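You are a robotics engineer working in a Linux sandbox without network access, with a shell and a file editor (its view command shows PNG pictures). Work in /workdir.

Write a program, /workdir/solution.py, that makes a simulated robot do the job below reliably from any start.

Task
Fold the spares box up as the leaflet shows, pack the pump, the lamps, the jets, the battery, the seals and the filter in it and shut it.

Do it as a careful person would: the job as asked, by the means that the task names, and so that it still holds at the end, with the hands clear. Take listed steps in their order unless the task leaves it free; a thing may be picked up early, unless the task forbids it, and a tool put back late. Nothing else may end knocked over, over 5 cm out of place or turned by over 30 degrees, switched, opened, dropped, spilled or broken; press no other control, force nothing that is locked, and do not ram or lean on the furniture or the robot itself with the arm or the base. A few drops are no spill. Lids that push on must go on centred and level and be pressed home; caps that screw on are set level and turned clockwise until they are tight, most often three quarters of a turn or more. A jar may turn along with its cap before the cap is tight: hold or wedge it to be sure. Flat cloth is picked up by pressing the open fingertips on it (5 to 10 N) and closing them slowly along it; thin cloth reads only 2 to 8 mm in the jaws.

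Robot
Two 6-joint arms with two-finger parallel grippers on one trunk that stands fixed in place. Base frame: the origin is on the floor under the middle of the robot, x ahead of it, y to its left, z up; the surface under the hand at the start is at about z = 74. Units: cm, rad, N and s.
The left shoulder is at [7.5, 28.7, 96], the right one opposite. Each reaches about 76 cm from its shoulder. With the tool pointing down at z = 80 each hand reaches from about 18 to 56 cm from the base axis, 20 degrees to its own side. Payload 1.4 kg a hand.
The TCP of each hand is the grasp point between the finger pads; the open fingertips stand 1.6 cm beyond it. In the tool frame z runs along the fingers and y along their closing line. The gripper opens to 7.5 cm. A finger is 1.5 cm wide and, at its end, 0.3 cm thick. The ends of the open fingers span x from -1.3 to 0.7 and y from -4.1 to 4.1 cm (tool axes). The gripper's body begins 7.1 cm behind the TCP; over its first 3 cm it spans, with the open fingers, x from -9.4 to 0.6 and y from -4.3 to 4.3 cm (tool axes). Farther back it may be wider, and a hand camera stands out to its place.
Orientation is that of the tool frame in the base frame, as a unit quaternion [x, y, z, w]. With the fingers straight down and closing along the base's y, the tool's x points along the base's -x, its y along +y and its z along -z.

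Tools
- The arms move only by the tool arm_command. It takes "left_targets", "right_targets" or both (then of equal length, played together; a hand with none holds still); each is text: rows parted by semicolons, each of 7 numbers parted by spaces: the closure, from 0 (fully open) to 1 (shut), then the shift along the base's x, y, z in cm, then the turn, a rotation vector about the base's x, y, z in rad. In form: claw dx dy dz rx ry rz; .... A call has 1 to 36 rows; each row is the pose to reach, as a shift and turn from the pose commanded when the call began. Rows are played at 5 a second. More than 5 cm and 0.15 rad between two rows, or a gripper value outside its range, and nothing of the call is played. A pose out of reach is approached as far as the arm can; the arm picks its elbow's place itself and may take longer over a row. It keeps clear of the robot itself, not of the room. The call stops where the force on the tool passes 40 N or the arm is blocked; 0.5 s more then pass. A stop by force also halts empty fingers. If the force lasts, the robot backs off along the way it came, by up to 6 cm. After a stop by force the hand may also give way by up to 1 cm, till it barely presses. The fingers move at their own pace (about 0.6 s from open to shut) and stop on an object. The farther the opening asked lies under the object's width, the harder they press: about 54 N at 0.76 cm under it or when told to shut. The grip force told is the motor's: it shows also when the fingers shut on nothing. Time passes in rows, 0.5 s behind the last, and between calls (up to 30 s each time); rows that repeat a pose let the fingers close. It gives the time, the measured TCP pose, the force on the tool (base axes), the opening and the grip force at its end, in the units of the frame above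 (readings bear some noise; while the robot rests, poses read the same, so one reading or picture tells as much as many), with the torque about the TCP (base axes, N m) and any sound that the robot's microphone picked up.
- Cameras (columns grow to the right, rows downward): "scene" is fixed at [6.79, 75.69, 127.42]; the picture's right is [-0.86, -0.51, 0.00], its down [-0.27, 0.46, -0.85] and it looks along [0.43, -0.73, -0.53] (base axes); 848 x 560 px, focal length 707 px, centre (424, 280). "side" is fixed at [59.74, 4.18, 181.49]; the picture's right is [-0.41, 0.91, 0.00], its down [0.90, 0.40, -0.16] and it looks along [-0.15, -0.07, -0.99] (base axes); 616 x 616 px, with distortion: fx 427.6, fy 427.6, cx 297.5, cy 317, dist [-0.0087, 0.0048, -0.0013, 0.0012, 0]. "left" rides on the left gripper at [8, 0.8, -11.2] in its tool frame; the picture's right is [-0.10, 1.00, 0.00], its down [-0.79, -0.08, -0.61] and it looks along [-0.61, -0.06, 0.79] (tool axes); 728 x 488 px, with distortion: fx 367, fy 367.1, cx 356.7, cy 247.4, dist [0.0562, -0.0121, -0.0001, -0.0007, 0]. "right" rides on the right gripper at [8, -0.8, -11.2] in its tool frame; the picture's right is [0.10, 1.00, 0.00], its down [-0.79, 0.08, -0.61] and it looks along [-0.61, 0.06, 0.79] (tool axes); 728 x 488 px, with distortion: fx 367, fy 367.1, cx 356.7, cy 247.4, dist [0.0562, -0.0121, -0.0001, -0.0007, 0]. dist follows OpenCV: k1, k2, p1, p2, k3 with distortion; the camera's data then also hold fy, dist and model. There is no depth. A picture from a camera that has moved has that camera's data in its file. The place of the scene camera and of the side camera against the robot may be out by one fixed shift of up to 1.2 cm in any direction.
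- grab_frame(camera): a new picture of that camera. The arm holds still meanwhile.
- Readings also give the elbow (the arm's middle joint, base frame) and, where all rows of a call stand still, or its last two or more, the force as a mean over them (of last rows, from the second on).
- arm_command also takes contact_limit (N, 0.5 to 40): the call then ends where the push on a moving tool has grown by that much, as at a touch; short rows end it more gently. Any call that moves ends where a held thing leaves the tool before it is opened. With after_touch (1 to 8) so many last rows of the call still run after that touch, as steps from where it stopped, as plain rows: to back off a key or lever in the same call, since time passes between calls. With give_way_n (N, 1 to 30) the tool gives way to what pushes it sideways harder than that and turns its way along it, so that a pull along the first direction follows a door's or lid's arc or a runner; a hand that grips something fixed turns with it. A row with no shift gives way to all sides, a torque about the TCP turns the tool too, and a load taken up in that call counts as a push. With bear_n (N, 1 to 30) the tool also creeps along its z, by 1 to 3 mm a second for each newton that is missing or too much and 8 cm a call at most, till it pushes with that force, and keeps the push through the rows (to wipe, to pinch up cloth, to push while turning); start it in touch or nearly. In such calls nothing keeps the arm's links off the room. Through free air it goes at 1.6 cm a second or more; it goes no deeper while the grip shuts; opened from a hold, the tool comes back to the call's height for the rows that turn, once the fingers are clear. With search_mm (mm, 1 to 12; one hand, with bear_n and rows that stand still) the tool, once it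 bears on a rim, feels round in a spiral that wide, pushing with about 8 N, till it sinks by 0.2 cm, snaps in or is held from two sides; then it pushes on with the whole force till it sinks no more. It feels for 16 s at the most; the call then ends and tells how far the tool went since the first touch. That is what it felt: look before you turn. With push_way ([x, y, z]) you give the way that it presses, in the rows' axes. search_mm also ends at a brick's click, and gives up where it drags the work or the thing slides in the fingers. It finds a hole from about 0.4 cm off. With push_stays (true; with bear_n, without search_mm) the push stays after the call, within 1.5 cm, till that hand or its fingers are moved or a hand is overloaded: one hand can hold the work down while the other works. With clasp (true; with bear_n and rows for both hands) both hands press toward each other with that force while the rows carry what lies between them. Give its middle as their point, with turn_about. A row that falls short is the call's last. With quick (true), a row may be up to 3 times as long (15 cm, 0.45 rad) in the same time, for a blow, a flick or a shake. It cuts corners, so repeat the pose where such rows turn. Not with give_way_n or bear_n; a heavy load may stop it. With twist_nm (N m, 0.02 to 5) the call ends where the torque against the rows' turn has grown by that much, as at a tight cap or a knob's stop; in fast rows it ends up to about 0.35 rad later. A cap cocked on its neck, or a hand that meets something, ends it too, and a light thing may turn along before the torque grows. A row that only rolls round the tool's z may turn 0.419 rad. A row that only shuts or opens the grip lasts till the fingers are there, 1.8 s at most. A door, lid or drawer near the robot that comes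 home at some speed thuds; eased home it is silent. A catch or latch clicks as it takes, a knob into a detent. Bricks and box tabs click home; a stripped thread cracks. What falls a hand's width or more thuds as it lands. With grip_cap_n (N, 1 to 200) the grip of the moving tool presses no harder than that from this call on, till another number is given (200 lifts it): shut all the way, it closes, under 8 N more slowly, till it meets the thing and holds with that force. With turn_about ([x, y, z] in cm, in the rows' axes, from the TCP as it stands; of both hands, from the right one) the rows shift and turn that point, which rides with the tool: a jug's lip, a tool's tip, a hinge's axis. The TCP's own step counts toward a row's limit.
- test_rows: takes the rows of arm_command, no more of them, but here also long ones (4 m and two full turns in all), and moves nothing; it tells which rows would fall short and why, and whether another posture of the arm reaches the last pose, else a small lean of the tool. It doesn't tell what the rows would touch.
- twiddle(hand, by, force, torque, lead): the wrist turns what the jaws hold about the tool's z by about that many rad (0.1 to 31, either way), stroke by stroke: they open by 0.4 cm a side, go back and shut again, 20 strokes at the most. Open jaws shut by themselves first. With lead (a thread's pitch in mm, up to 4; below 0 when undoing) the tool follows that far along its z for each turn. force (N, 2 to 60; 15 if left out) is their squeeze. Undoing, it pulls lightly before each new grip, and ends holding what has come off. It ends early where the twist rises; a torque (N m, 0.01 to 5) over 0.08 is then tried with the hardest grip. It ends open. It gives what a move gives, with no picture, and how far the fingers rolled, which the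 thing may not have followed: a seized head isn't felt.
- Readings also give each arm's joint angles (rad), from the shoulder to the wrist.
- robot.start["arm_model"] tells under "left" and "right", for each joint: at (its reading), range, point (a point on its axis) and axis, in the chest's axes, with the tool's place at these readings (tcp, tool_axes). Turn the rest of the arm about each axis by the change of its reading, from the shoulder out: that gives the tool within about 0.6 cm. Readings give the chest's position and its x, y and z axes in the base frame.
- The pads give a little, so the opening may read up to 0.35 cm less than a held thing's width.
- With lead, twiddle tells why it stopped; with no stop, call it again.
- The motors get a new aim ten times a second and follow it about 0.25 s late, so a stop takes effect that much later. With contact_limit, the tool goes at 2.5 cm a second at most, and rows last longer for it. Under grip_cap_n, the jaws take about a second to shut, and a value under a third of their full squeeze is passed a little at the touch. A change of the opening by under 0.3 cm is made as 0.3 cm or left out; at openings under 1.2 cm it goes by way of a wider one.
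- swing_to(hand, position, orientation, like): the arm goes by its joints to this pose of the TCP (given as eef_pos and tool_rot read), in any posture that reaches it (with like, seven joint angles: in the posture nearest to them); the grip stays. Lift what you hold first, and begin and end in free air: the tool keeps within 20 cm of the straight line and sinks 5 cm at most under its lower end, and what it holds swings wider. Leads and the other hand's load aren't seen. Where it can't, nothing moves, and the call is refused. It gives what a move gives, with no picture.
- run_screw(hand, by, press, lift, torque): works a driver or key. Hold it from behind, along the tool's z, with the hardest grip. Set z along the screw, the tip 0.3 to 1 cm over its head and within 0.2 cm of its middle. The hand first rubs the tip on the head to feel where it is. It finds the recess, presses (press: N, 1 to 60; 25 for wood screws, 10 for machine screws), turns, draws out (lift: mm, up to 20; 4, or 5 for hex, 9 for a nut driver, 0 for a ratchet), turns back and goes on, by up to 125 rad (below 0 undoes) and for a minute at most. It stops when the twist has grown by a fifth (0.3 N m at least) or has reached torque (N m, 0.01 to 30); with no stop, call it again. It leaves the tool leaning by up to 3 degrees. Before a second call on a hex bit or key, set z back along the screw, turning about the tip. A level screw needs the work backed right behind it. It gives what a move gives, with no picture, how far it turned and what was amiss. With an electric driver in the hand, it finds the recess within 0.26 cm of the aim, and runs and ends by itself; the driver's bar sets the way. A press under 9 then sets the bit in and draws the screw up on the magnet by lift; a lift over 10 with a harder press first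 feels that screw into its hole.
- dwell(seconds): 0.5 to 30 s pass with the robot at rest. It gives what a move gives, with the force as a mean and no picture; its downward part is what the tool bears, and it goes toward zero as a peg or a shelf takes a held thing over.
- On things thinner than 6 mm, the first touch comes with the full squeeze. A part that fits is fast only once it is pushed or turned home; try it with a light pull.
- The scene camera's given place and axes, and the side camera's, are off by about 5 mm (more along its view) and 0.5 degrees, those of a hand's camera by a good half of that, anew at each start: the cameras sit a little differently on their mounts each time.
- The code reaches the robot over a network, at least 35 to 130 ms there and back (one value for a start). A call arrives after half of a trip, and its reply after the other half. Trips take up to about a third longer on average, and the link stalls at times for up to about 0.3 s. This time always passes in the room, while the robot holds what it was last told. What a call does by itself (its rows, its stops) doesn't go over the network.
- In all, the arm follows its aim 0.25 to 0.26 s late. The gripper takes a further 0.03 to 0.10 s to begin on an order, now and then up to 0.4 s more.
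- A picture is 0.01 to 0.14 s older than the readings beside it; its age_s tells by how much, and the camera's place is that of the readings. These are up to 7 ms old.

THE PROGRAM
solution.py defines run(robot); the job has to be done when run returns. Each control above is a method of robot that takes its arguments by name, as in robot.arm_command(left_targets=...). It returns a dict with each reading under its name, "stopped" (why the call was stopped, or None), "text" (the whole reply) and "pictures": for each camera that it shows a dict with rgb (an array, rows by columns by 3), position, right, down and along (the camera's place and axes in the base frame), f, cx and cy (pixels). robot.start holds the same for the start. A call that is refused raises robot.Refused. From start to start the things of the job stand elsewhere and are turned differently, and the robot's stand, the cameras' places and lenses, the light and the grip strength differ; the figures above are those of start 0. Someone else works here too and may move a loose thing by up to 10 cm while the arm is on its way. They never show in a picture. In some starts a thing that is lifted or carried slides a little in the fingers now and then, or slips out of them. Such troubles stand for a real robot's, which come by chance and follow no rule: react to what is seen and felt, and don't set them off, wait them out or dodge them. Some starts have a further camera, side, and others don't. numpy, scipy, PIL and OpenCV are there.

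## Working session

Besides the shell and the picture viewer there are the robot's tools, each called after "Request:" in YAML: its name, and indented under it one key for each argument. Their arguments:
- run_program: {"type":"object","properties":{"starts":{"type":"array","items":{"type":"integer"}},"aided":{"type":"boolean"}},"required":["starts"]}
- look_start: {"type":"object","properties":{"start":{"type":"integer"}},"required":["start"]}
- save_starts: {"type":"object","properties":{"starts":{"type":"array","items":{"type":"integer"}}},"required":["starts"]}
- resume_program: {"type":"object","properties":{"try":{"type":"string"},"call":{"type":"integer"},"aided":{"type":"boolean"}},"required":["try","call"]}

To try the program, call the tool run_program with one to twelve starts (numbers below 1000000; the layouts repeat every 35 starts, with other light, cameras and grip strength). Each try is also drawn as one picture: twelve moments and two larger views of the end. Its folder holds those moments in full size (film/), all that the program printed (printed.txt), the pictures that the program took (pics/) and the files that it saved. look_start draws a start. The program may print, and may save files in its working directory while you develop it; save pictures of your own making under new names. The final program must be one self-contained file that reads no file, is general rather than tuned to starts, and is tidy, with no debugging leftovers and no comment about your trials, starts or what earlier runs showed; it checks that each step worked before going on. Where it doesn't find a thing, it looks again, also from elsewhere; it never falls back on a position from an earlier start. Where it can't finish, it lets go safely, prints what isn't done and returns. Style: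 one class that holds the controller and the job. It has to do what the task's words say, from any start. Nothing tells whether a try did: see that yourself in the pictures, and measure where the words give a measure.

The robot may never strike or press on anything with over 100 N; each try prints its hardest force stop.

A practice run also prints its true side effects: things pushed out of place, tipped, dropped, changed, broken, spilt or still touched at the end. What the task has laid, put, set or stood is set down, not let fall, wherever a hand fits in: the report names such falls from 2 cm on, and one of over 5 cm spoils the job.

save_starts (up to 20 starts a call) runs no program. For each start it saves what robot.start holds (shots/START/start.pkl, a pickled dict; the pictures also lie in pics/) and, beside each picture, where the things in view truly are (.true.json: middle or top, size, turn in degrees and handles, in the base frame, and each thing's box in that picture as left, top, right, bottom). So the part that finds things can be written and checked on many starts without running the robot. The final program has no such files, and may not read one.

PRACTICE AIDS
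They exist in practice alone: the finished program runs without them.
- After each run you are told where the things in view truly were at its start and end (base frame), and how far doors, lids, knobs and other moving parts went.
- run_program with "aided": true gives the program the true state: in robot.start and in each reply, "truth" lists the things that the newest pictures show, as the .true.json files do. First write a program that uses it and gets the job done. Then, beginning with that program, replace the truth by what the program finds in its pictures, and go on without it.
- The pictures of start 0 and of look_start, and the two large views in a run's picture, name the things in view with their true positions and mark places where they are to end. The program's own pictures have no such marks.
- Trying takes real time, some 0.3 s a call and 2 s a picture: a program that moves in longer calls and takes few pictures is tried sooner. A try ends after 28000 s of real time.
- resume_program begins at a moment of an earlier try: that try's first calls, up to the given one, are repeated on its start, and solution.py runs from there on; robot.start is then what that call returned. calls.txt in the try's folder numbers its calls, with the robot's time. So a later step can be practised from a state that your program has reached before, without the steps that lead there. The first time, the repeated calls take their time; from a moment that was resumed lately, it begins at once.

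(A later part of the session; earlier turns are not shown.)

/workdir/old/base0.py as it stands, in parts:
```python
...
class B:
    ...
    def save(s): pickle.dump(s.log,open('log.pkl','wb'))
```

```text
truly, at the start (base frame, cm): spares box middle [42.6, -10.4, 74.1], turned -16.0 degrees; pump middle [72.3, 32.6, 75.0], turned -159.0 degrees; spares box inside top [42.6, -10.2, 74.3], turned -16.0 degrees; lamps middle [29.0, 15.9, 74.8], turned -52.0 degrees; jets middle [40.4, 43.3, 74.9], turned -116.0 degrees; battery middle [53.9, -40.6, 75.0], turned 31.0 degrees; seals middle [28.5, -33.2, 74.8], turned 132.0 degrees; filter middle [52.6, -33.2, 75.0], turned -109.0 degrees; spares box front wall middle [39.5, -20.8, 74.1], turned to -0.0 degrees (shut 90.0, open 0.0); spares box wall top middle [38.7, -23.6, 74.1], turned to -0.0 degrees (shut 90.0, open 0.0); spares box inner wall middle [37.9, -26.4, 74.1], turned to -0.0 degrees (shut 90.0, open 0.0); spares box left front ear middle [27.3, -17.1, 74.1], turned to -0.0 degrees (shut 90.0, open 0.0); spares box left side middle [30.3, -6.7, 74.1], turned to 0.0 degrees (shut 90.0, open 0.0); spares box right front ear middle [51.8, -24.3, 74.1], turned to -0.0 degrees (shut 90.0, open 0.0); spares box right side middle [54.9, -14.0, 74.1], turned to 0.0 degrees (shut 90.0, open 0.0); spares box left back ear middle [33.3, 3.6, 74.1], turned to 0.0 degrees (shut 90.0, open 0.0)
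truly, at the end (base frame, cm): spares box middle [38.8, -0.5, 74.1], turned -4.0 degrees; spares box inside top [38.9, -0.4, 74.3], turned -4.0 degrees; spares box wall top middle [38.2, -8.4, 79.5], turned to 85.0 degrees (shut 90.0, open 0.0); spares box front wall middle [38.2, -8.7, 76.8], turned to 89.5 degrees (shut 90.0, open 0.0); spares box inner wall middle [38.3, -8.0, 76.9], turned to 94.2 degrees (shut 90.0, open 0.0); spares box lid flap middle [38.3, -7.5, 76.6], turned to 85.1 degrees (shut 90.0, open 0.0); spares box back wall middle [39.5, 7.7, 76.8], turned to 87.7 degrees (shut 90.0, open 0.0); spares box left lid wing middle [29.1, 0.7, 77.1], turned to 88.1 degrees (shut 90.0, open 0.0); spares box lid middle [38.9, 0.2, 79.1], turned to 94.7 degrees (shut 90.0, open 0.0); spares box left side middle [28.7, 0.2, 76.8], turned to 89.8 degrees (shut 90.0, open 0.0); spares box right side middle [49.0, -1.3, 76.8], turned to 90.0 degrees (shut 90.0, open 0.0); spares box right lid wing middle [48.6, -0.8, 77.1], turned to 88.2 degrees (shut 90.0, open 0.0)
truly, parts that move: spares box front wall turns from 90 (shut) to 0 (open) degrees: -0 at the start, -0 to 90 on the way, 89.5 at the end; spares box wall top turns from 90 (shut) to 0 (open) degrees: -0 at the start, -0.3 to 97 on the way, 85 at the end; spares box inner wall turns from 90 (shut) to 0 (open) degrees: -0 at the start, -0.4 to 109.4 on the way, 94.2 at the end; spares box left front ear turns from 90 (shut) to 0 (open) degrees: -0 at the start, -17.8 to 152 on the way, 89.6 at the end; spares box left side turns from 90 (shut) to 0 (open) degrees: 0 at the start, 0 to 144.1 on the way, 89.8 at the end; spares box right front ear turns from 90 (shut) to 0 (open) degrees: -0 at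 the start, -27.8 to 152.1 on the way, 89.6 at the end; spares box right side turns from 90 (shut) to 0 (open) degrees: 0 at the start, 0 to 148.1 on the way, 90 at the end; spares box left back ear turns from 90 (shut) to 0 (open) degrees: 0 at the start, -18 to 151.9 on the way, 89.4 at the end
The box is folded, packed and shut.

start 160: the program ran to its end; ended at 1225 s after 740 calls; force stops 1, the hardest at 40 N; side effects: none; picture: runs/139_start160/film.png
truly, at the start (base frame, cm): spares box middle [48.5, -15.7, 74.1], turned -5.0 degrees; pump middle [51.4, 30.8, 75.0], turned -61.0 degrees; spares box inside top [48.5, -15.5, 74.3], turned -5.0 degrees; lamps middle [59.0, 26.4, 74.8], turned -171.0 degrees; jets middle [72.5, 33.5, 74.9], turned 99.0 degrees; battery middle [63.7, -42.4, 75.0], turned 115.0 degrees; seals middle [47.1, -49.7, 74.8], turned -138.0 degrees; filter middle [71.0, -37.6, 75.0], turned 171.0 degrees; spares box left front ear middle [34.9, -25.3, 74.1], turned to -0.0 degrees (shut 90.0, open 0.0); spares box inner wall middle [47.1, -32.4, 74.1], turned to -0.0 degrees (shut 90.0, open 0.0); spares box lid flap middle [51.1, 15.2, 74.1], turned to 0.0 degrees (shut 90.0, open 0.0); spares box wall top middle [47.4, -29.5, 74.1], turned to -0.0 degrees (shut 90.0, open 0.0); spares box front wall middle [47.6, -26.5, 74.1], turned to -0.0 degrees (shut 90.0, open 0.0)
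truly, at the end (base frame, cm): spares box middle [40.8, -0.7, 74.1], turned -5.0 degrees; pump middle [36.3, 4.0, 75.3], turned 176.0 degrees; spares box inside top [40.8, -0.6, 74.3], turned -5.0 degrees; jets middle [47.4, 2.8, 75.2], turned -94.0 degrees; battery middle [35.6, -2.3, 75.3], turned -95.0 degrees; seals middle [40.7, -5.0, 75.1], turned -95.0 degrees; filter middle [46.6, -3.3, 75.3], turned -99.0 degrees; spares box left back ear middle [34.2, 7.7, 76.8], turned to 89.5 degrees (shut 90.0, open 0.0); spares box wall top middle [40.2, -8.6, 79.5], turned to 85.3 degrees (shut 90.0, open 0.0); spares box left front ear middle [33.0, -8.0, 76.8], turned to 89.6 degrees (shut 90.0, open 0.0); spares box back wall middle [41.5, 7.5, 76.8], turned to 87.7 degrees (shut 90.0, open 0.0); spares box front wall middle [40.1, -8.9, 76.8], turned to 89.5 degrees (shut 90.0, open 0.0); spares box inner wall middle [40.2, -8.2, 76.9], turned to 93.9 degrees (shut 90.0, open 0.0); spares box lid flap middle [40.2, -7.7, 76.6], turned to 85.1 degrees (shut 90.0, open 0.0); spares box right front ear middle [47.4, -9.1, 76.8], turned to 89.6 degrees (shut 90.0, open 0.0); spares box left lid wing middle [31.1, 0.5, 77.1], turned to 88.3 degrees (shut 90.0, open 0.0)
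truly, parts that move: spares box left front ear turns from 90 (shut) to 0 (open) degrees: -0 at the start, -12.7 to 151.3 on the way, 89.6 at the end; spares box inner wall turns from 90 (shut) to 0 (open) degrees: -0 at the start, -0 to 109.3 on the way, 93.9 at the end; spares box lid flap turns from 90 (shut) to 0 (open) degrees: 0 at the start, -0.1 to 121.8 on the way, 85.1 at the end; spares box wall top turns from 90 (shut) to 0 (open) degrees: -0 at the start, -0 to 97.5 on the way, 85.3 at the end; spares box front wall turns from 90 (shut) to 0 (open) degrees: -0 at the start, -0 to 90.5 on the way, 89.5 at the end; spares box left side turns from 90 (shut) to 0 (open) degrees: 0 at the start, 0 to 142.1 on the way, 89.7 at the end; spares box left lid wing turns from 90 (shut) to 0 (open) degrees: 0 at the start, 0 to 149.1 on the way, 88.3 at the end; spares box left back ear turns from 90 (shut) to 0 (open) degrees: 0 at the start, -12.9 to 151.4 on the way, 89.5 at the end
The box is folded, packed and shut.

start 161: the program ran to its end; ended at 1278 s after 759 calls; force stops 0; side effects: none; picture: runs/139_start161/film.png
truly, at the start (base frame, cm): spares box middle [50.1, 5.8, 74.1], turned 32.0 degrees; pump middle [56.8, 52.5, 75.0], turned 44.0 degrees; spares box inside top [50.0, 5.9, 74.3], turned 32.0 degrees; lamps middle [46.1, 55.1, 74.8], turned -157.0 degrees; jets middle [64.9, 43.3, 74.9], turned -146.0 degrees; battery middle [74.1, -18.4, 75.0], turned -34.0 degrees; seals middle [50.3, -24.4, 74.8], turned -28.0 degrees; filter middle [71.6, 4.3, 75.0], turned -101.0 degrees; spares box lid flap middle [33.5, 31.9, 74.1], turned to 0.0 degrees (shut 90.0, open 0.0); spares box left front ear middle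 [45.1, -10.2, 74.1], turned to -0.0 degrees (shut 90.0, open 0.0); spares box lid middle [38.8, 23.6, 74.1], turned to -0.0 degrees (shut 90.0, open 0.0); spares box right lid wing middle [48.5, 30.2, 74.1], turned to 0.0 degrees (shut 90.0, open 0.0); spares box left lid wing middle [28.7, 17.6, 74.1], turned to 0.0 degrees (shut 90.0, open 0.0)
truly, at the end (base frame, cm): spares box middle [40.7, -0.8, 74.1], turned -4.0 degrees; pump middle [36.5, 4.4, 75.3], turned 176.0 degrees; spares box inside top [40.7, -0.7, 74.3], turned -4.0 degrees; lamps middle [42.7, 2.4, 75.1], turned 88.0 degrees; jets middle [47.5, 2.7, 75.2], turned 86.0 degrees; battery middle [35.3, -3.0, 75.3], turned 86.0 degrees; seals middle [40.9, -4.6, 75.1], turned 86.0 degrees; filter middle [46.1, -4.2, 75.3], turned 88.0 degrees; spares box wall top middle [40.1, -8.7, 79.5], turned to 84.3 degrees (shut 90.0, open 0.0); spares box left back ear middle [34.1, 7.5, 76.8], turned to 89.5 degrees (shut 90.0, open 0.0); spares box left front ear middle [32.9, -8.1, 76.8], turned to 89.6 degrees (shut 90.0, open 0.0); spares box front wall middle [40.1, -9.0, 76.8], turned to 89.5 degrees (shut 90.0, open 0.0); spares box inner wall middle [40.1, -8.3, 76.9], turned to 94.9 degrees (shut 90.0, open 0.0); spares box back wall middle [41.3, 7.4, 76.8], turned to 87.8 degrees (shut 90.0, open 0.0); spares box lid flap middle [40.2, -7.8, 76.6], turned to 85.1 degrees (shut 90.0, open 0.0); spares box right front ear middle [47.3, -9.2, 76.8], turned to 89.6 degrees (shut 90.0, open 0.0)
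truly, parts that move: spares box lid flap turns from 90 (shut) to 0 (open) degrees: 0 at the start, 0 to 124.4 on the way, 85.1 at the end; spares box left front ear turns from 90 (shut) to 0 (open) degrees: -0 at the start, -13.6 to 152.4 on the way, 89.6 at the end; spares box lid turns from 90 (shut) to 0 (open) degrees: -0 at the start, -0.3 to 94.7 on the way, 94.7 at the end; spares box right lid wing turns from 90 (shut) to 0 (open) degrees: 0 at the start, 0 to 150.7 on the way, 89.3 at the end; spares box left lid wing turns from 90 (shut) to 0 (open) degrees: 0 at the start, 0 to 150 on the way, 88.1 at the end; spares box back wall turns from 90 (shut) to 0 (open) degrees: -0 at the start, -1.6 to 90.5 on the way, 87.8 at the end; spares box left back ear turns from 90 (shut) to 0 (open) degrees: 0 at the start, -13.8 to 151.6 on the way, 89.5 at the end; spares box right back ear turns from 90 (shut) to 0 (open) degrees: 0 at the start, -24.6 to 151.8 on the way, 89.5 at the end
The box is folded, packed and shut.

start 162: the program ran to its end; ended at 1198 s after 717 calls; force stops 0; side effects: none; picture: runs/139_start162/film.png
truly, at the start (base frame, cm): spares box middle [46.6, 8.9, 74.1], turned -6.0 degrees; pump middle [40.0, 53.7, 75.0], turned -102.0 degrees; spares box inside top [46.7, 9.1, 74.3], turned -6.0 degrees; lamps middle [55.8, 48.0, 74.8], turned -65.0 degrees; jets middle [74.8, 33.2, 74.9], turned 77.0 degrees; battery middle [65.7, -10.7, 75.0], turned 132.0 degrees; seals middle [67.4, -20.9, 74.8], turned -64.0 degrees; filter middle [47.3, -29.6, 75.0], turned -47.0 degrees; spares box left back ear middle [35.0, 20.9, 74.1], turned to 0.0 degrees (shut 90.0, open 0.0); spares box left lid wing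 middle [37.1, 31.4, 74.1], turned to 0.0 degrees (shut 90.0, open 0.0); spares box left side middle [33.9, 10.2, 74.1], turned to 0.0 degrees (shut 90.0, open 0.0); spares box back wall middle [47.7, 19.7, 74.1], turned to -0.0 degrees (shut 90.0, open 0.0); spares box lid middle [48.8, 29.9, 74.1], turned to 0.0 degrees (shut 90.0, open 0.0); spares box left front ear middle [32.8, -0.5, 74.1], turned to -0.0 degrees (shut 90.0, open 0.0); spares box lid flap middle [49.8, 39.7, 74.1], turned to 0.0 degrees (shut 90.0, open 0.0); spares box front wall middle [45.6, -1.9, 74.1], turned to -0.0 degrees (shut 90.0, open 0.0)
truly, at the end (base frame, cm): spares box middle [40.9, -0.1, 74.1], turned -4.0 degrees; spares box inside top [40.9, 0.1, 74.3], turned -4.0 degrees; lamps middle [42.7, 4.8, 75.1], turned 85.0 degrees; jets middle [47.7, 2.9, 75.2], turned -94.0 degrees; battery middle [35.4, -2.2, 75.3], turned -94.0 degrees; seals middle [41.0, -3.3, 75.1], turned -95.0 degrees; filter middle [46.2, -3.9, 75.3], turned 84.0 degrees; spares box wall top middle [40.3, -7.9, 79.5], turned to 85.7 degrees (shut 90.0, open 0.0); spares box left front ear middle [33.1, -7.4, 76.8], turned to 89.6 degrees (shut 90.0, open 0.0); spares box left back ear middle [34.2, 8.3, 76.8], turned to 89.5 degrees (shut 90.0, open 0.0); spares box front wall middle [40.2, -8.3, 76.8], turned to 89.5 degrees (shut 90.0, open 0.0); spares box inner wall middle [40.3, -7.6, 76.9], turned to 93.5 degrees (shut 90.0, open 0.0); spares box lid flap middle [40.3, -7.1, 76.6], turned to 85.0 degrees (shut 90.0, open 0.0); spares box back wall middle [41.5, 8.1, 76.8], turned to 87.7 degrees (shut 90.0, open 0.0); spares box right front ear middle [47.5, -8.5, 76.8], turned to 89.6 degrees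 (shut 90.0, open 0.0); spares box left lid wing middle [31.2, 1.1, 77.1], turned to 88.3 degrees (shut 90.0, open 0.0)
truly, parts that move: spares box left back ear turns from 90 (shut) to 0 (open) degrees: 0 at the start, -18.9 to 151.9 on the way, 89.5 at the end; spares box left lid wing turns from 90 (shut) to 0 (open) degrees: 0 at the start, 0 to 149.5 on the way, 88.3 at the end; spares box left side turns from 90 (shut) to 0 (open) degrees: 0 at the start, 0 to 144.4 on the way, 89.7 at the end; spares box back wall turns from 90 (shut) to 0 (open) degrees: -0 at the start, -2.7 to 90.5 on the way, 87.7 at the end; spares box lid turns from 90 (shut) to 0 (open) degrees: 0 at the start, -0.6 to 94.7 on the way, 94.7 at the end; spares box left front ear turns from 90 (shut) to 0 (open) degrees: -0 at the start, -18.6 to 152 on the way, 89.6 at the end; spares box lid flap turns from 90 (shut) to 0 (open) degrees: 0 at the start, -0.1 to 118.5 on the way, 85 at the end; spares box front wall turns from 90 (shut) to 0 (open) degrees: -0 at the start, -0 to 90.5 on the way, 89.5 at the end
The box is folded, packed and shut.

start 163: the program ran to its end; ended at 1213 s after 754 calls; force stops 2, the hardest at 40 N; side effects: none; picture: runs/139_start163/film.png
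truly, at the start (base frame, cm): spares box middle [47.2, -0.9, 74.1], turned -3.0 degrees; pump middle [29.1, 28.2, 75.0], turned 81.0 degrees; spares box inside top [47.2, -0.7, 74.3], turned -3.0 degrees; lamps middle [40.7, 53.7, 74.8], turned -6.0 degrees; jets middle [28.9, 41.8, 74.9], turned -138.0 degrees; battery middle [32.4, -24.2, 75.0], turned -20.0 degrees; seals middle [32.0, -37.8, 74.8], turned 108.0 degrees; filter middle [46.1, -24.7, 75.0], turned 1.0 degrees; spares box left front ear middle [33.8, -11.0, 74.1], turned to -0.0 degrees (shut 90.0, open 0.0); spares box left side middle [34.4, -0.2, 74.1], turned to 0.0 degrees (shut 90.0, open 0.0); spares box front wall middle [46.6, -11.7, 74.1], turned to -0.0 degrees (shut 90.0, open 0.0); spares box wall top middle [46.4, -14.7, 74.1], turned to -0.0 degrees (shut 90.0, open 0.0); spares box inner wall middle [46.3, -17.6, 74.1], turned to -0.0 degrees (shut 90.0, open 0.0); spares box left lid wing middle [36.6, 21.2, 74.1], turned to 0.0 degrees (shut 90.0, open 0.0); spares box left back ear middle [35.0, 10.5, 74.1], turned to 0.0 degrees (shut 90.0, open 0.0); spares box lid middle [48.3, 20.2, 74.1], turned to 0.0 degrees (shut 90.0, open 0.0)
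truly, at the end (base frame, cm): spares box middle [39.5, -1.3, 74.1], turned -4.0 degrees; pump middle [34.9, 3.3, 75.3], turned -3.0 degrees; spares box inside top [39.5, -1.2, 74.3], turned -4.0 degrees; lamps middle [41.0, 2.6, 75.1], turned -94.0 degrees; battery middle [34.1, -3.2, 75.3], turned 86.0 degrees; seals middle [39.9, -4.4, 75.1], turned -93.0 degrees; filter middle [45.1, -4.9, 75.3], turned 86.0 degrees; spares box wall top middle [39.0, -9.2, 79.5], turned to 84.2 degrees (shut 90.0, open 0.0); spares box left front ear middle [31.7, -8.7, 76.8], turned to 89.6 degrees (shut 90.0, open 0.0); spares box front wall middle [38.9, -9.5, 76.8], turned to 89.5 degrees (shut 90.0, open 0.0); spares box inner wall middle [39.0, -8.8, 76.9], turned to 95.0 degrees (shut 90.0, open 0.0); spares box lid flap middle [39.0, -8.3, 76.6], turned to 85.1 degrees (shut 90.0, open 0.0); spares box left back ear middle [32.8, 7.0, 76.8], turned to 89.5 degrees (shut 90.0, open 0.0); spares box back wall middle [40.0, 6.9, 76.8], turned to 87.7 degrees (shut 90.0, open 0.0); spares box right front ear middle [46.1, -9.6, 76.8], turned to 89.6 degrees (shut 90.0, open 0.0); spares box lid middle [39.5, -0.6, 79.1], turned to 94.7 degrees (shut 90.0, open 0.0)
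truly, parts that move: spares box left front ear turns from 90 (shut) to 0 (open) degrees: -0 at the start, -18.6 to 153 on the way, 89.6 at the end; spares box left side turns from 90 (shut) to 0 (open) degrees: 0 at the start, 0 to 144.3 on the way, 89.7 at the end; spares box front wall turns from 90 (shut) to 0 (open) degrees: -0 at the start, -0 to 90.5 on the way, 89.5 at the end; spares box wall top turns from 90 (shut) to 0 (open) degrees: -0 at the start, -0 to 96.7 on the way, 84.2 at the end; spares box inner wall turns from 90 (shut) to 0 (open) degrees: -0 at the start, -0 to 109.3 on the way, 95 at the end; spares box left lid wing turns from 90 (shut) to 0 (open) degrees: 0 at the start, 0 to 149.3 on the way, 88.1 at the end; spares box left back ear turns from 90 (shut) to 0 (open) degrees: 0 at the start, -18.8 to 152.6 on the way, 89.5 at the end; spares box lid turns from 90 (shut) to 0 (open) degrees: 0 at the start, -0.4 to 94.8 on the way, 94.7 at the end
The box is folded, packed and shut.

start 164: the program ran to its end; ended at 1127 s after 700 calls; force stops 0; side effects: none; picture: runs/139_start164/film.png
truly, at the start (base frame, cm): spares box middle [35.7, 10.1, 74.1], turned 2.0 degrees; pump middle [61.3, 39.1, 75.0], turned 53.0 degrees; spares box inside top [35.7, 10.2, 74.3], turned 2.0 degrees; lamps middle [48.2, 44.6, 74.8], turned -114.0 degrees; jets middle [29.4, 52.4, 74.9], turned 135.0 degrees; battery middle [32.9, -22.3, 75.0], turned 42.0 degrees; seals middle [64.1, -27.1, 74.8], turned -7.0 degrees; filter middle [41.0, -27.0, 75.0], turned 166.0 degrees; spares box left front ear middle [23.4, -1.2, 74.1], turned to -0.0 degrees (shut 90.0, open 0.0); spares box wall top middle [36.3, -3.7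, 74.1], turned to -0.0 degrees (shut 90.0, open 0.0); spares box inner wall middle [36.4, -6.7, 74.1], turned to -0.0 degrees (shut 90.0, open 0.0); spares box front wall middle [36.2, -0.8, 74.1], turned to -0.0 degrees (shut 90.0, open 0.0); spares box left side middle [22.9, 9.5, 74.1], turned to 0.0 degrees (shut 90.0, open 0.0); spares box lid flap middle [34.5, 41.0, 74.1], turned to 0.0 degrees (shut 90.0, open 0.0); spares box right front ear middle [49.0, -0.2, 74.1], turned to -0.0 degrees (shut 90.0, open 0.0); spares box left lid wing middle [23.1, 31.0, 74.1], turned to 0.0 degrees (shut 90.0, open 0.0)
truly, at the end (base frame, cm): spares box middle [39.7, -1.5, 74.1], turned -4.0 degrees; pump middle [35.4, 3.2, 75.3], turned -4.0 degrees; spares box inside top [39.7, -1.4, 74.3], turned -4.0 degrees; lamps middle [41.0, 2.4, 75.1], turned 87.0 degrees; jets middle [46.0, 1.8, 75.2], turned 86.0 degrees; battery middle [34.3, -3.7, 75.3], turned 85.0 degrees; seals middle [40.2, -4.6, 75.1], turned 83.0 degrees; filter middle [45.2, -5.9, 75.3], turned -94.0 degrees; spares box wall top middle [39.1, -9.4, 79.5], turned to 84.2 degrees (shut 90.0, open 0.0); spares box left back ear middle [33.1, 6.9, 76.8], turned to 89.5 degrees (shut 90.0, open 0.0); spares box front wall middle [39.0, -9.7, 76.8], turned to 89.5 degrees (shut 90.0, open 0.0); spares box inner wall middle [39.1, -9.0, 76.9], turned to 95.0 degrees (shut 90.0, open 0.0); spares box lid flap middle [39.1, -8.5, 76.6], turned to 85.1 degrees (shut 90.0, open 0.0); spares box back wall middle [40.3, 6.7, 76.8], turned to 87.8 degrees (shut 90.0, open 0.0); spares box right back ear middle [47.4, 5.7, 76.7], turned to 89.5 degrees (shut 90.0, open 0.0); spares box left lid wing middle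 [30.0, -0.3, 77.1], turned to 88.1 degrees (shut 90.0, open 0.0)
truly, parts that move: spares box left front ear turns from 90 (shut) to 0 (open) degrees: -0 at the start, -17.6 to 151.6 on the way, 89.6 at the end; spares box wall top turns from 90 (shut) to 0 (open) degrees: -0 at the start, -0.3 to 97.2 on the way, 84.2 at the end; spares box inner wall turns from 90 (shut) to 0 (open) degrees: -0 at the start, -0.5 to 109.6 on the way, 95 at the end; spares box front wall turns from 90 (shut) to 0 (open) degrees: -0 at the start, -0 to 90.5 on the way, 89.5 at the end; spares box left side turns from 90 (shut) to 0 (open) degrees: 0 at the start, 0 to 143.9 on the way, 89.7 at the end; spares box lid flap turns from 90 (shut) to 0 (open) degrees: 0 at the start, -0.1 to 126.4 on the way, 85.1 at the end; spares box right front ear turns from 90 (shut) to 0 (open) degrees: -0 at the start, -27.8 to 151 on the way, 90.1 at the end; spares box left lid wing turns from 90 (shut) to 0 (open) degrees: 0 at the start, 0 to 149.2 on the way, 88.1 at the end
The box is folded, packed and shut.
```

```bash
cd /workdir; cat > tools/ends.py <<'EOF'
"""Montage per run: the last look into the open box and the end of the film."""
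import glob, os, sys
from PIL import Image, ImageDraw
run = sys.argv[1]
dirs = sorted(glob.glob(f'/workdir/runs/{run}_start*'), key=lambda d: int(d.split('start')[1]))
if len(sys.argv) > 2:
    dirs = [d for d in dirs if d.split('start')[1] in sys.argv[2:]]
import numpy as np, cv2
def score(f):
    hsv = cv2.cvtColor(np.asarray(Image.open(f).convert('RGB')), cv2.COLOR_RGB2HSV).astype(int)
    h, s, v = hsv[..., 0], hsv[..., 1], hsv[..., 2]
    masks = [(h > 100) & (h < 116) & (s > 130), (h > 122) & (h < 142) & (s > 90), (h > 55) & (h < 80) & (s > 90),
             (h > 22) & (h < 32) & (s > 170), (h < 9) & (s > 170)]
    return min(int((m & (v > 45)).sum()) for m in masks)
W, H = 330, 221
im = Image.new('RGB', (W * 6, H * ((len(dirs) + 2) // 3)))
for i, d in enumerate(dirs):
    fs = sorted(glob.glob(d + '/pics/*_left.png') + glob.glob(d + '/pics/*_right.png'), key=lambda f: int(os.path.basename(f).split('_')[0]))[-9:]
    best = max(fs, key=score)
    end = sorted(glob.glob(d + '/film/*.png'))[-1]
    for k, f in enumerate((best, end)):
        p = Image.open(f).convert('RGB').resize((W, H))
        ImageDraw.Draw(p).text((4, 4), d.split('start')[1] + ' ' + os.path.basename(f), fill=(255, 0, 0))
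        im.paste(p, ((i % 3 * 2 + k) * W, i // 3 * H))
im.save(f'/workdir/tmp/ends{run}.png')
EOF
python3 tools/ends.py 139
```

```text
(no output)
```

View /workdir/tmp/ends139.png

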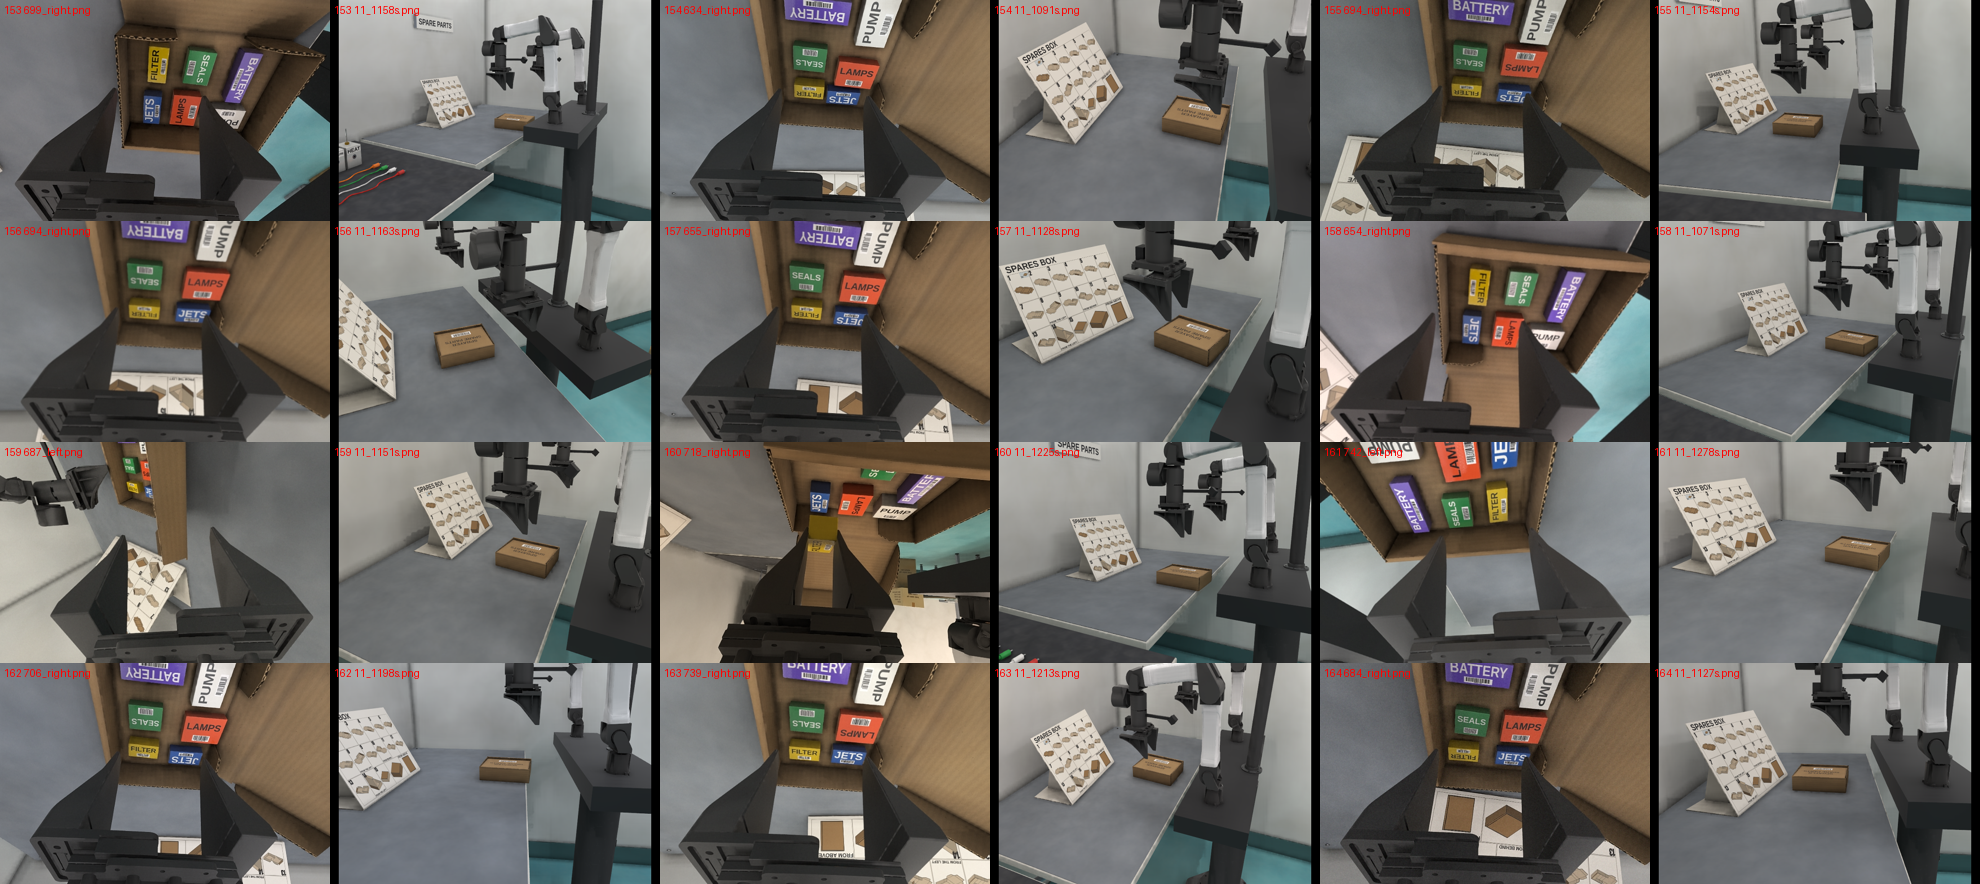

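```bash
cd /workdir; python3 - <<'EOF'
from PIL import Image, ImageDraw
import glob,os
fs=sorted(glob.glob('runs/139_start159/pics/*_left.png')+glob.glob('runs/139_start159/pics/*_right.png'),key=lambda f:int(os.path.basename(f).split('_')[0]))[-8:]
W,H=400,268
im=Image.new('RGB',(W*4,H*2))
for i,f in enumerate(fs):
    p=Image.open(f).convert('RGB').resize((W,H)); ImageDraw.Draw(p).text((4,4),os.path.basename(f),fill=(255,0,0))
    im.paste(p,((i%4)*W,(i//4)*H))
im.save('tmp/m159.png')
EOF
```

```text
(no output)
```

View /workdir/tmp/m159.png

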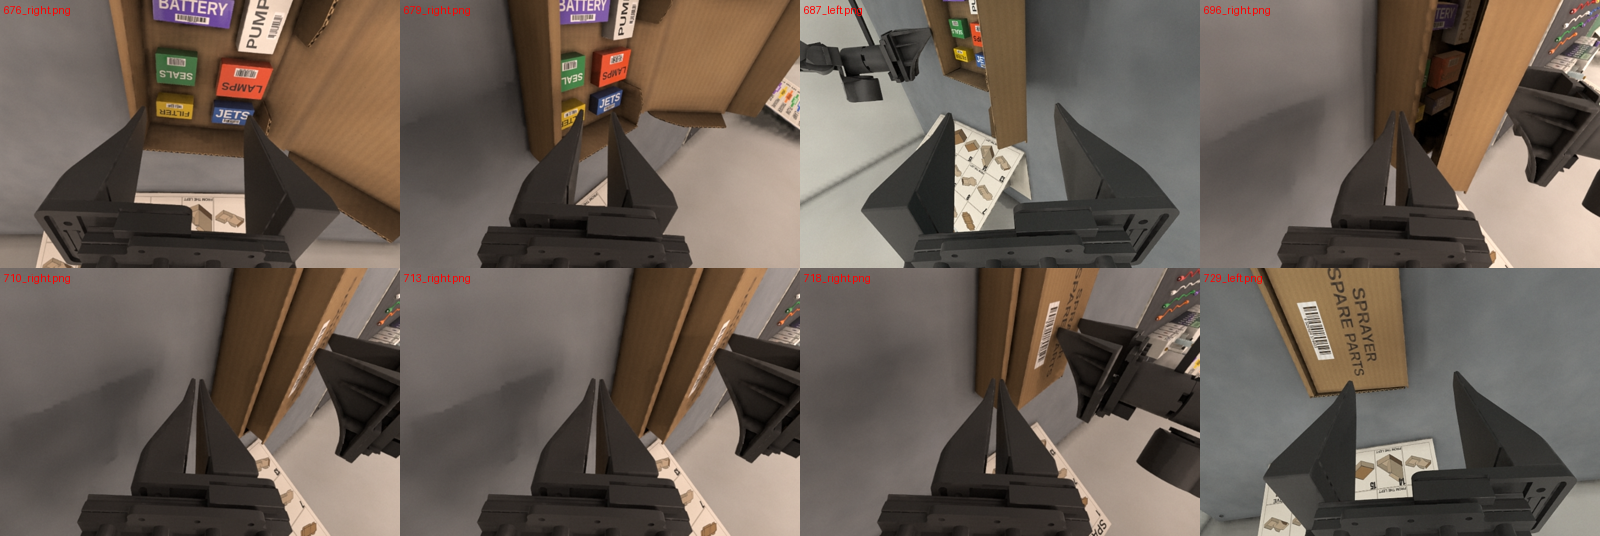

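Request:
run_program:
  starts: [165,166,167,168,169,170,171,172,173,174,183,186]

```text
start 165: the program ran to its end; ended at 1092 s after 668 calls; force stops 0; side effects: none; picture: runs/140_start165/film.png
truly, at the start (base frame, cm): spares box middle [41.5, -1.1, 74.1], turned -1.0 degrees; pump middle [51.7, 45.3, 75.0], turned 50.0 degrees; spares box inside top [41.5, -1.0, 74.3], turned -1.0 degrees; lamps middle [40.7, 47.0, 74.8], turned 178.0 degrees; jets middle [28.7, 45.8, 74.9], turned -55.0 degrees; battery middle [51.6, -34.8, 75.0], turned 143.0 degrees; seals middle [71.5, -10.6, 74.8], turned -46.0 degrees; filter middle [60.3, -30.4, 75.0], turned -161.0 degrees; spares box left back ear middle [28.9, 9.9, 74.1], turned to 0.0 degrees (shut 90.0, open 0.0); spares box left lid wing middle [30.2, 20.6, 74.1], turned to 0.0 degrees (shut 90.0, open 0.0); spares box lid middle [41.9, 20.0, 74.1], turned to 0.0 degrees (shut 90.0, open 0.0); spares box back wall middle [41.7, 9.7, 74.1], turned to -0.0 degrees (shut 90.0, open 0.0); spares box left side middle [28.6, -0.9, 74.1], turned to 0.0 degrees (shut 90.0, open 0.0); spares box lid flap middle [42.1, 29.8, 74.1], turned to 0.0 degrees (shut 90.0, open 0.0); spares box right lid wing middle [53.6, 20.1, 74.1], turned to 0.0 degrees (shut 90.0, open 0.0); spares box inner wall middle [41.1, -17.9, 74.1], turned to -0.0 degrees (shut 90.0, open 0.0)
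truly, at the end (base frame, cm): spares box middle [39.3, -1.0, 74.1], turned -4.0 degrees; spares box wall top middle [38.8, -8.8, 79.5], turned to 85.5 degrees (shut 90.0, open 0.0); spares box left front ear middle [31.6, -8.3, 76.8], turned to 89.6 degrees (shut 90.0, open 0.0); spares box front wall middle [38.8, -9.1, 76.8], turned to 89.5 degrees (shut 90.0, open 0.0); spares box inner wall middle [38.8, -8.4, 76.9], turned to 93.8 degrees (shut 90.0, open 0.0); spares box lid flap middle [38.8, -8.0, 76.6], turned to 85.1 degrees (shut 90.0, open 0.0); spares box back wall middle [39.9, 7.3, 76.8], turned to 87.7 degrees (shut 90.0, open 0.0); spares box lid middle [39.4, -0.3, 79.1], turned to 94.7 degrees (shut 90.0, open 0.0); spares box left side middle [29.2, -0.3, 76.8], turned to 89.7 degrees (shut 90.0, open 0.0); spares box left lid wing middle [29.6, 0.2, 77.1], turned to 88.1 degrees (shut 90.0, open 0.0); spares box right side middle [49.4, -1.7, 76.8], turned to 90.2 degrees (shut 90.0, open 0.0); spares box right lid wing middle [49.1, -1.2, 77.1], turned to 88.4 degrees (shut 90.0, open 0.0)
truly, parts that move: spares box left back ear turns from 90 (shut) to 0 (open) degrees: 0 at the start, -19.2 to 152 on the way, 89.5 at the end; spares box left lid wing turns from 90 (shut) to 0 (open) degrees: 0 at the start, 0 to 149.7 on the way, 88.1 at the end; spares box lid turns from 90 (shut) to 0 (open) degrees: 0 at the start, -0.5 to 94.8 on the way, 94.7 at the end; spares box back wall turns from 90 (shut) to 0 (open) degrees: -0 at the start, -2.9 to 90.5 on the way, 87.7 at the end; spares box left side turns from 90 (shut) to 0 (open) degrees: 0 at the start, 0 to 144.5 on the way, 89.7 at the end; spares box lid flap turns from 90 (shut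) to 0 (open) degrees: 0 at the start, 0 to 126.7 on the way, 85.1 at the end; spares box right lid wing turns from 90 (shut) to 0 (open) degrees: 0 at the start, 0 to 150.9 on the way, 88.4 at the end; spares box inner wall turns from 90 (shut) to 0 (open) degrees: -0 at the start, -0.4 to 107.4 on the way, 93.8 at the end
The box is folded, packed and shut.

start 166: the program ran to its end; ended at 1233 s after 707 calls; force stops 0; side effects: none; picture: runs/140_start166/film.png
truly, at the start (base frame, cm): spares box middle [48.6, 8.1, 74.1], turned 19.0 degrees; pump middle [35.2, 44.8, 75.0], turned -179.0 degrees; spares box inside top [48.6, 8.2, 74.3], turned 19.0 degrees; lamps middle [49.9, 57.3, 74.8], turned -158.0 degrees; jets middle [64.3, 27.3, 74.9], turned -107.0 degrees; battery middle [62.1, -19.9, 75.0], turned 135.0 degrees; seals middle [41.1, -30.2, 74.8], turned -55.0 degrees; filter middle [67.6, -28.1, 75.0], turned -3.0 degrees; spares box left lid wing middle [30.4, 24.4, 74.1], turned to 0.0 degrees (shut 90.0, open 0.0); spares box left back ear middle [33.0, 13.9, 74.1], turned to 0.0 degrees (shut 90.0, open 0.0); spares box lid middle [41.6, 28.0, 74.1], turned to -0.0 degrees (shut 90.0, open 0.0); spares box back wall middle [45.0, 18.3, 74.1], turned to -0.0 degrees (shut 90.0, open 0.0); spares box lid flap middle [38.3, 37.3, 74.1], turned to 0.0 degrees (shut 90.0, open 0.0); spares box left side middle [36.5, 3.8, 74.1], turned to 0.0 degrees (shut 90.0, open 0.0); spares box right lid wing middle [52.6, 32.2, 74.1], turned to 0.0 degrees (shut 90.0, open 0.0); spares box right back ear middle [57.1, 22.5, 74.1], turned to 0.0 degrees (shut 90.0, open 0.0)
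truly, at the end (base frame, cm): spares box middle [40.8, -1.3, 74.1], turned -5.0 degrees; pump middle [36.1, 3.6, 75.3], turned 176.0 degrees; spares box inside top [40.8, -1.2, 74.3], turned -5.0 degrees; jets middle [47.1, 1.8, 75.2], turned -95.0 degrees; battery middle [35.3, -3.4, 75.3], turned -94.0 degrees; seals middle [41.1, -4.9, 75.1], turned 86.0 degrees; filter middle [46.4, -4.7, 75.3], turned 85.0 degrees; spares box wall top middle [40.1, -9.2, 79.5], turned to 85.0 degrees (shut 90.0, open 0.0); spares box left front ear middle [32.9, -8.6, 76.8], turned to 89.6 degrees (shut 90.0, open 0.0); spares box left back ear middle [34.2, 7.1, 76.8], turned to 89.5 degrees (shut 90.0, open 0.0); spares box front wall middle [40.1, -9.5, 76.8], turned to 89.5 degrees (shut 90.0, open 0.0); spares box inner wall middle [40.2, -8.8, 76.9], turned to 94.2 degrees (shut 90.0, open 0.0); spares box lid flap middle [40.2, -8.3, 76.6], turned to 85.1 degrees (shut 90.0, open 0.0); spares box back wall middle [41.4, 6.9, 76.8], turned to 87.7 degrees (shut 90.0, open 0.0); spares box right front ear middle [47.3, -9.7, 76.8], turned to 89.6 degrees (shut 90.0, open 0.0); spares box left lid wing middle [31.1, -0.1, 77.1], turned to 88.1 degrees (shut 90.0, open 0.0)
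truly, parts that move: spares box left lid wing turns from 90 (shut) to 0 (open) degrees: 0 at the start, 0 to 149.4 on the way, 88.1 at the end; spares box left back ear turns from 90 (shut) to 0 (open) degrees: 0 at the start, -12.2 to 153.2 on the way, 89.5 at the end; spares box lid turns from 90 (shut) to 0 (open) degrees: -0 at the start, -0.4 to 94.7 on the way, 94.7 at the end; spares box back wall turns from 90 (shut) to 0 (open) degrees: -0 at the start, -2.4 to 90.5 on the way, 87.7 at the end; spares box lid flap turns from 90 (shut) to 0 (open) degrees: 0 at the start, 0 to 125.7 on the way, 85.1 at the end; spares box left side turns from 90 (shut) to 0 (open) degrees: 0 at the start, 0 to 141.8 on the way, 89.7 at the end; spares box right lid wing turns from 90 (shut) to 0 (open) degrees: 0 at the start, 0 to 149.9 on the way, 88.1 at the end; spares box right back ear turns from 90 (shut) to 0 (open) degrees: 0 at the start, -27.4 to 152.1 on the way, 89.5 at the end
The box is folded, packed and shut.

start 167: the program ran to its end; ended at 1237 s after 741 calls; force stops 1, the hardest at 40 N; side effects: none; picture: runs/140_start167/film.png
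truly, at the start (base frame, cm): spares box middle [40.5, -14.6, 74.1], turned -13.0 degrees; pump middle [29.5, 28.7, 75.0], turned -178.0 degrees; spares box inside top [40.5, -14.4, 74.3], turned -13.0 degrees; lamps middle [35.3, 21.1, 74.8], turned 67.0 degrees; jets middle [56.4, 26.3, 74.9], turned -164.0 degrees; battery middle [61.2, -35.6, 75.0], turned 168.0 degrees; seals middle [47.1, -55.2, 74.8], turned -27.0 degrees; filter middle [50.4, -47.2, 75.0], turned -107.0 degrees; spares box left back ear middle [30.4, -1.3, 74.1], turned to 0.0 degrees (shut 90.0, open 0.0); spares box left lid wing middle [33.8, 8.9, 74.1], turned to 0.0 degrees (shut 90.0, open 0.0); spares box left side middle [28.0, -11.8, 74.1], turned to 0.0 degrees (shut 90.0, open 0.0); spares box back wall middle [42.9, -4.0, 74.1], turned to -0.0 degrees (shut 90.0, open 0.0); spares box lid middle [45.2, 6.0, 74.1], turned to 0.0 degrees (shut 90.0, open 0.0); spares box lid flap middle [47.3, 15.6, 74.1], turned to 0.0 degrees (shut 90.0, open 0.0); spares box left front ear middle [25.7, -22.3, 74.1], turned to -0.0 degrees (shut 90.0, open 0.0); spares box inner wall middle [36.8, -30.9, 74.1], turned to -0.0 degrees (shut 90.0, open 0.0)
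truly, at the end (base frame, cm): spares box middle [39.9, -0.8, 74.1], turned -4.0 degrees; spares box wall top middle [39.3, -8.6, 79.5], turned to 85.7 degrees (shut 90.0, open 0.0); spares box left front ear middle [32.1, -8.1, 76.8], turned to 89.6 degrees (shut 90.0, open 0.0); spares box front wall middle [39.3, -9.0, 76.8], turned to 89.5 degrees (shut 90.0, open 0.0); spares box inner wall middle [39.3, -8.2, 76.9], turned to 93.5 degrees (shut 90.0, open 0.0); spares box lid flap middle [39.4, -7.8, 76.6], turned to 85.1 degrees (shut 90.0, open 0.0); spares box back wall middle [40.5, 7.4, 76.8], turned to 87.8 degrees (shut 90.0, open 0.0); spares box left lid wing middle [30.2, 0.4, 77.1], turned to 88.1 degrees (shut 90.0, open 0.0); spares box lid middle [39.9, -0.1, 79.1], turned to 94.7 degrees (shut 90.0, open 0.0); spares box left side middle [29.8, 0.0, 76.8], turned to 89.7 degrees (shut 90.0, open 0.0); spares box right side middle [50.0, -1.6, 76.8], turned to 90.8 degrees (shut 90.0, open 0.0); spares box right lid wing middle [49.6, -1.1, 77.1], turned to 88.6 degrees (shut 90.0, open 0.0)
truly, parts that move: spares box left back ear turns from 90 (shut) to 0 (open) degrees: 0 at the start, -17 to 152.3 on the way, 89.4 at the end; spares box left lid wing turns from 90 (shut) to 0 (open) degrees: 0 at the start, 0 to 148.3 on the way, 88.1 at the end; spares box left side turns from 90 (shut) to 0 (open) degrees: 0 at the start, 0 to 143.7 on the way, 89.7 at the end; spares box back wall turns from 90 (shut) to 0 (open) degrees: -0 at the start, -1.5 to 90.5 on the way, 87.8 at the end; spares box lid turns from 90 (shut) to 0 (open) degrees: 0 at the start, -0.4 to 94.7 on the way, 94.7 at the end; spares box lid flap turns from 90 (shut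) to 0 (open) degrees: 0 at the start, -0.1 to 124.7 on the way, 85.1 at the end; spares box left front ear turns from 90 (shut) to 0 (open) degrees: -0 at the start, -16.8 to 152.4 on the way, 89.6 at the end; spares box inner wall turns from 90 (shut) to 0 (open) degrees: -0 at the start, -0.4 to 108.6 on the way, 93.5 at the end
The box is folded, packed and shut.

start 168: the program ran to its end; ended at 1183 s after 683 calls; force stops 2, the hardest at 40 N; side effects: none; picture: runs/140_start168/film.png
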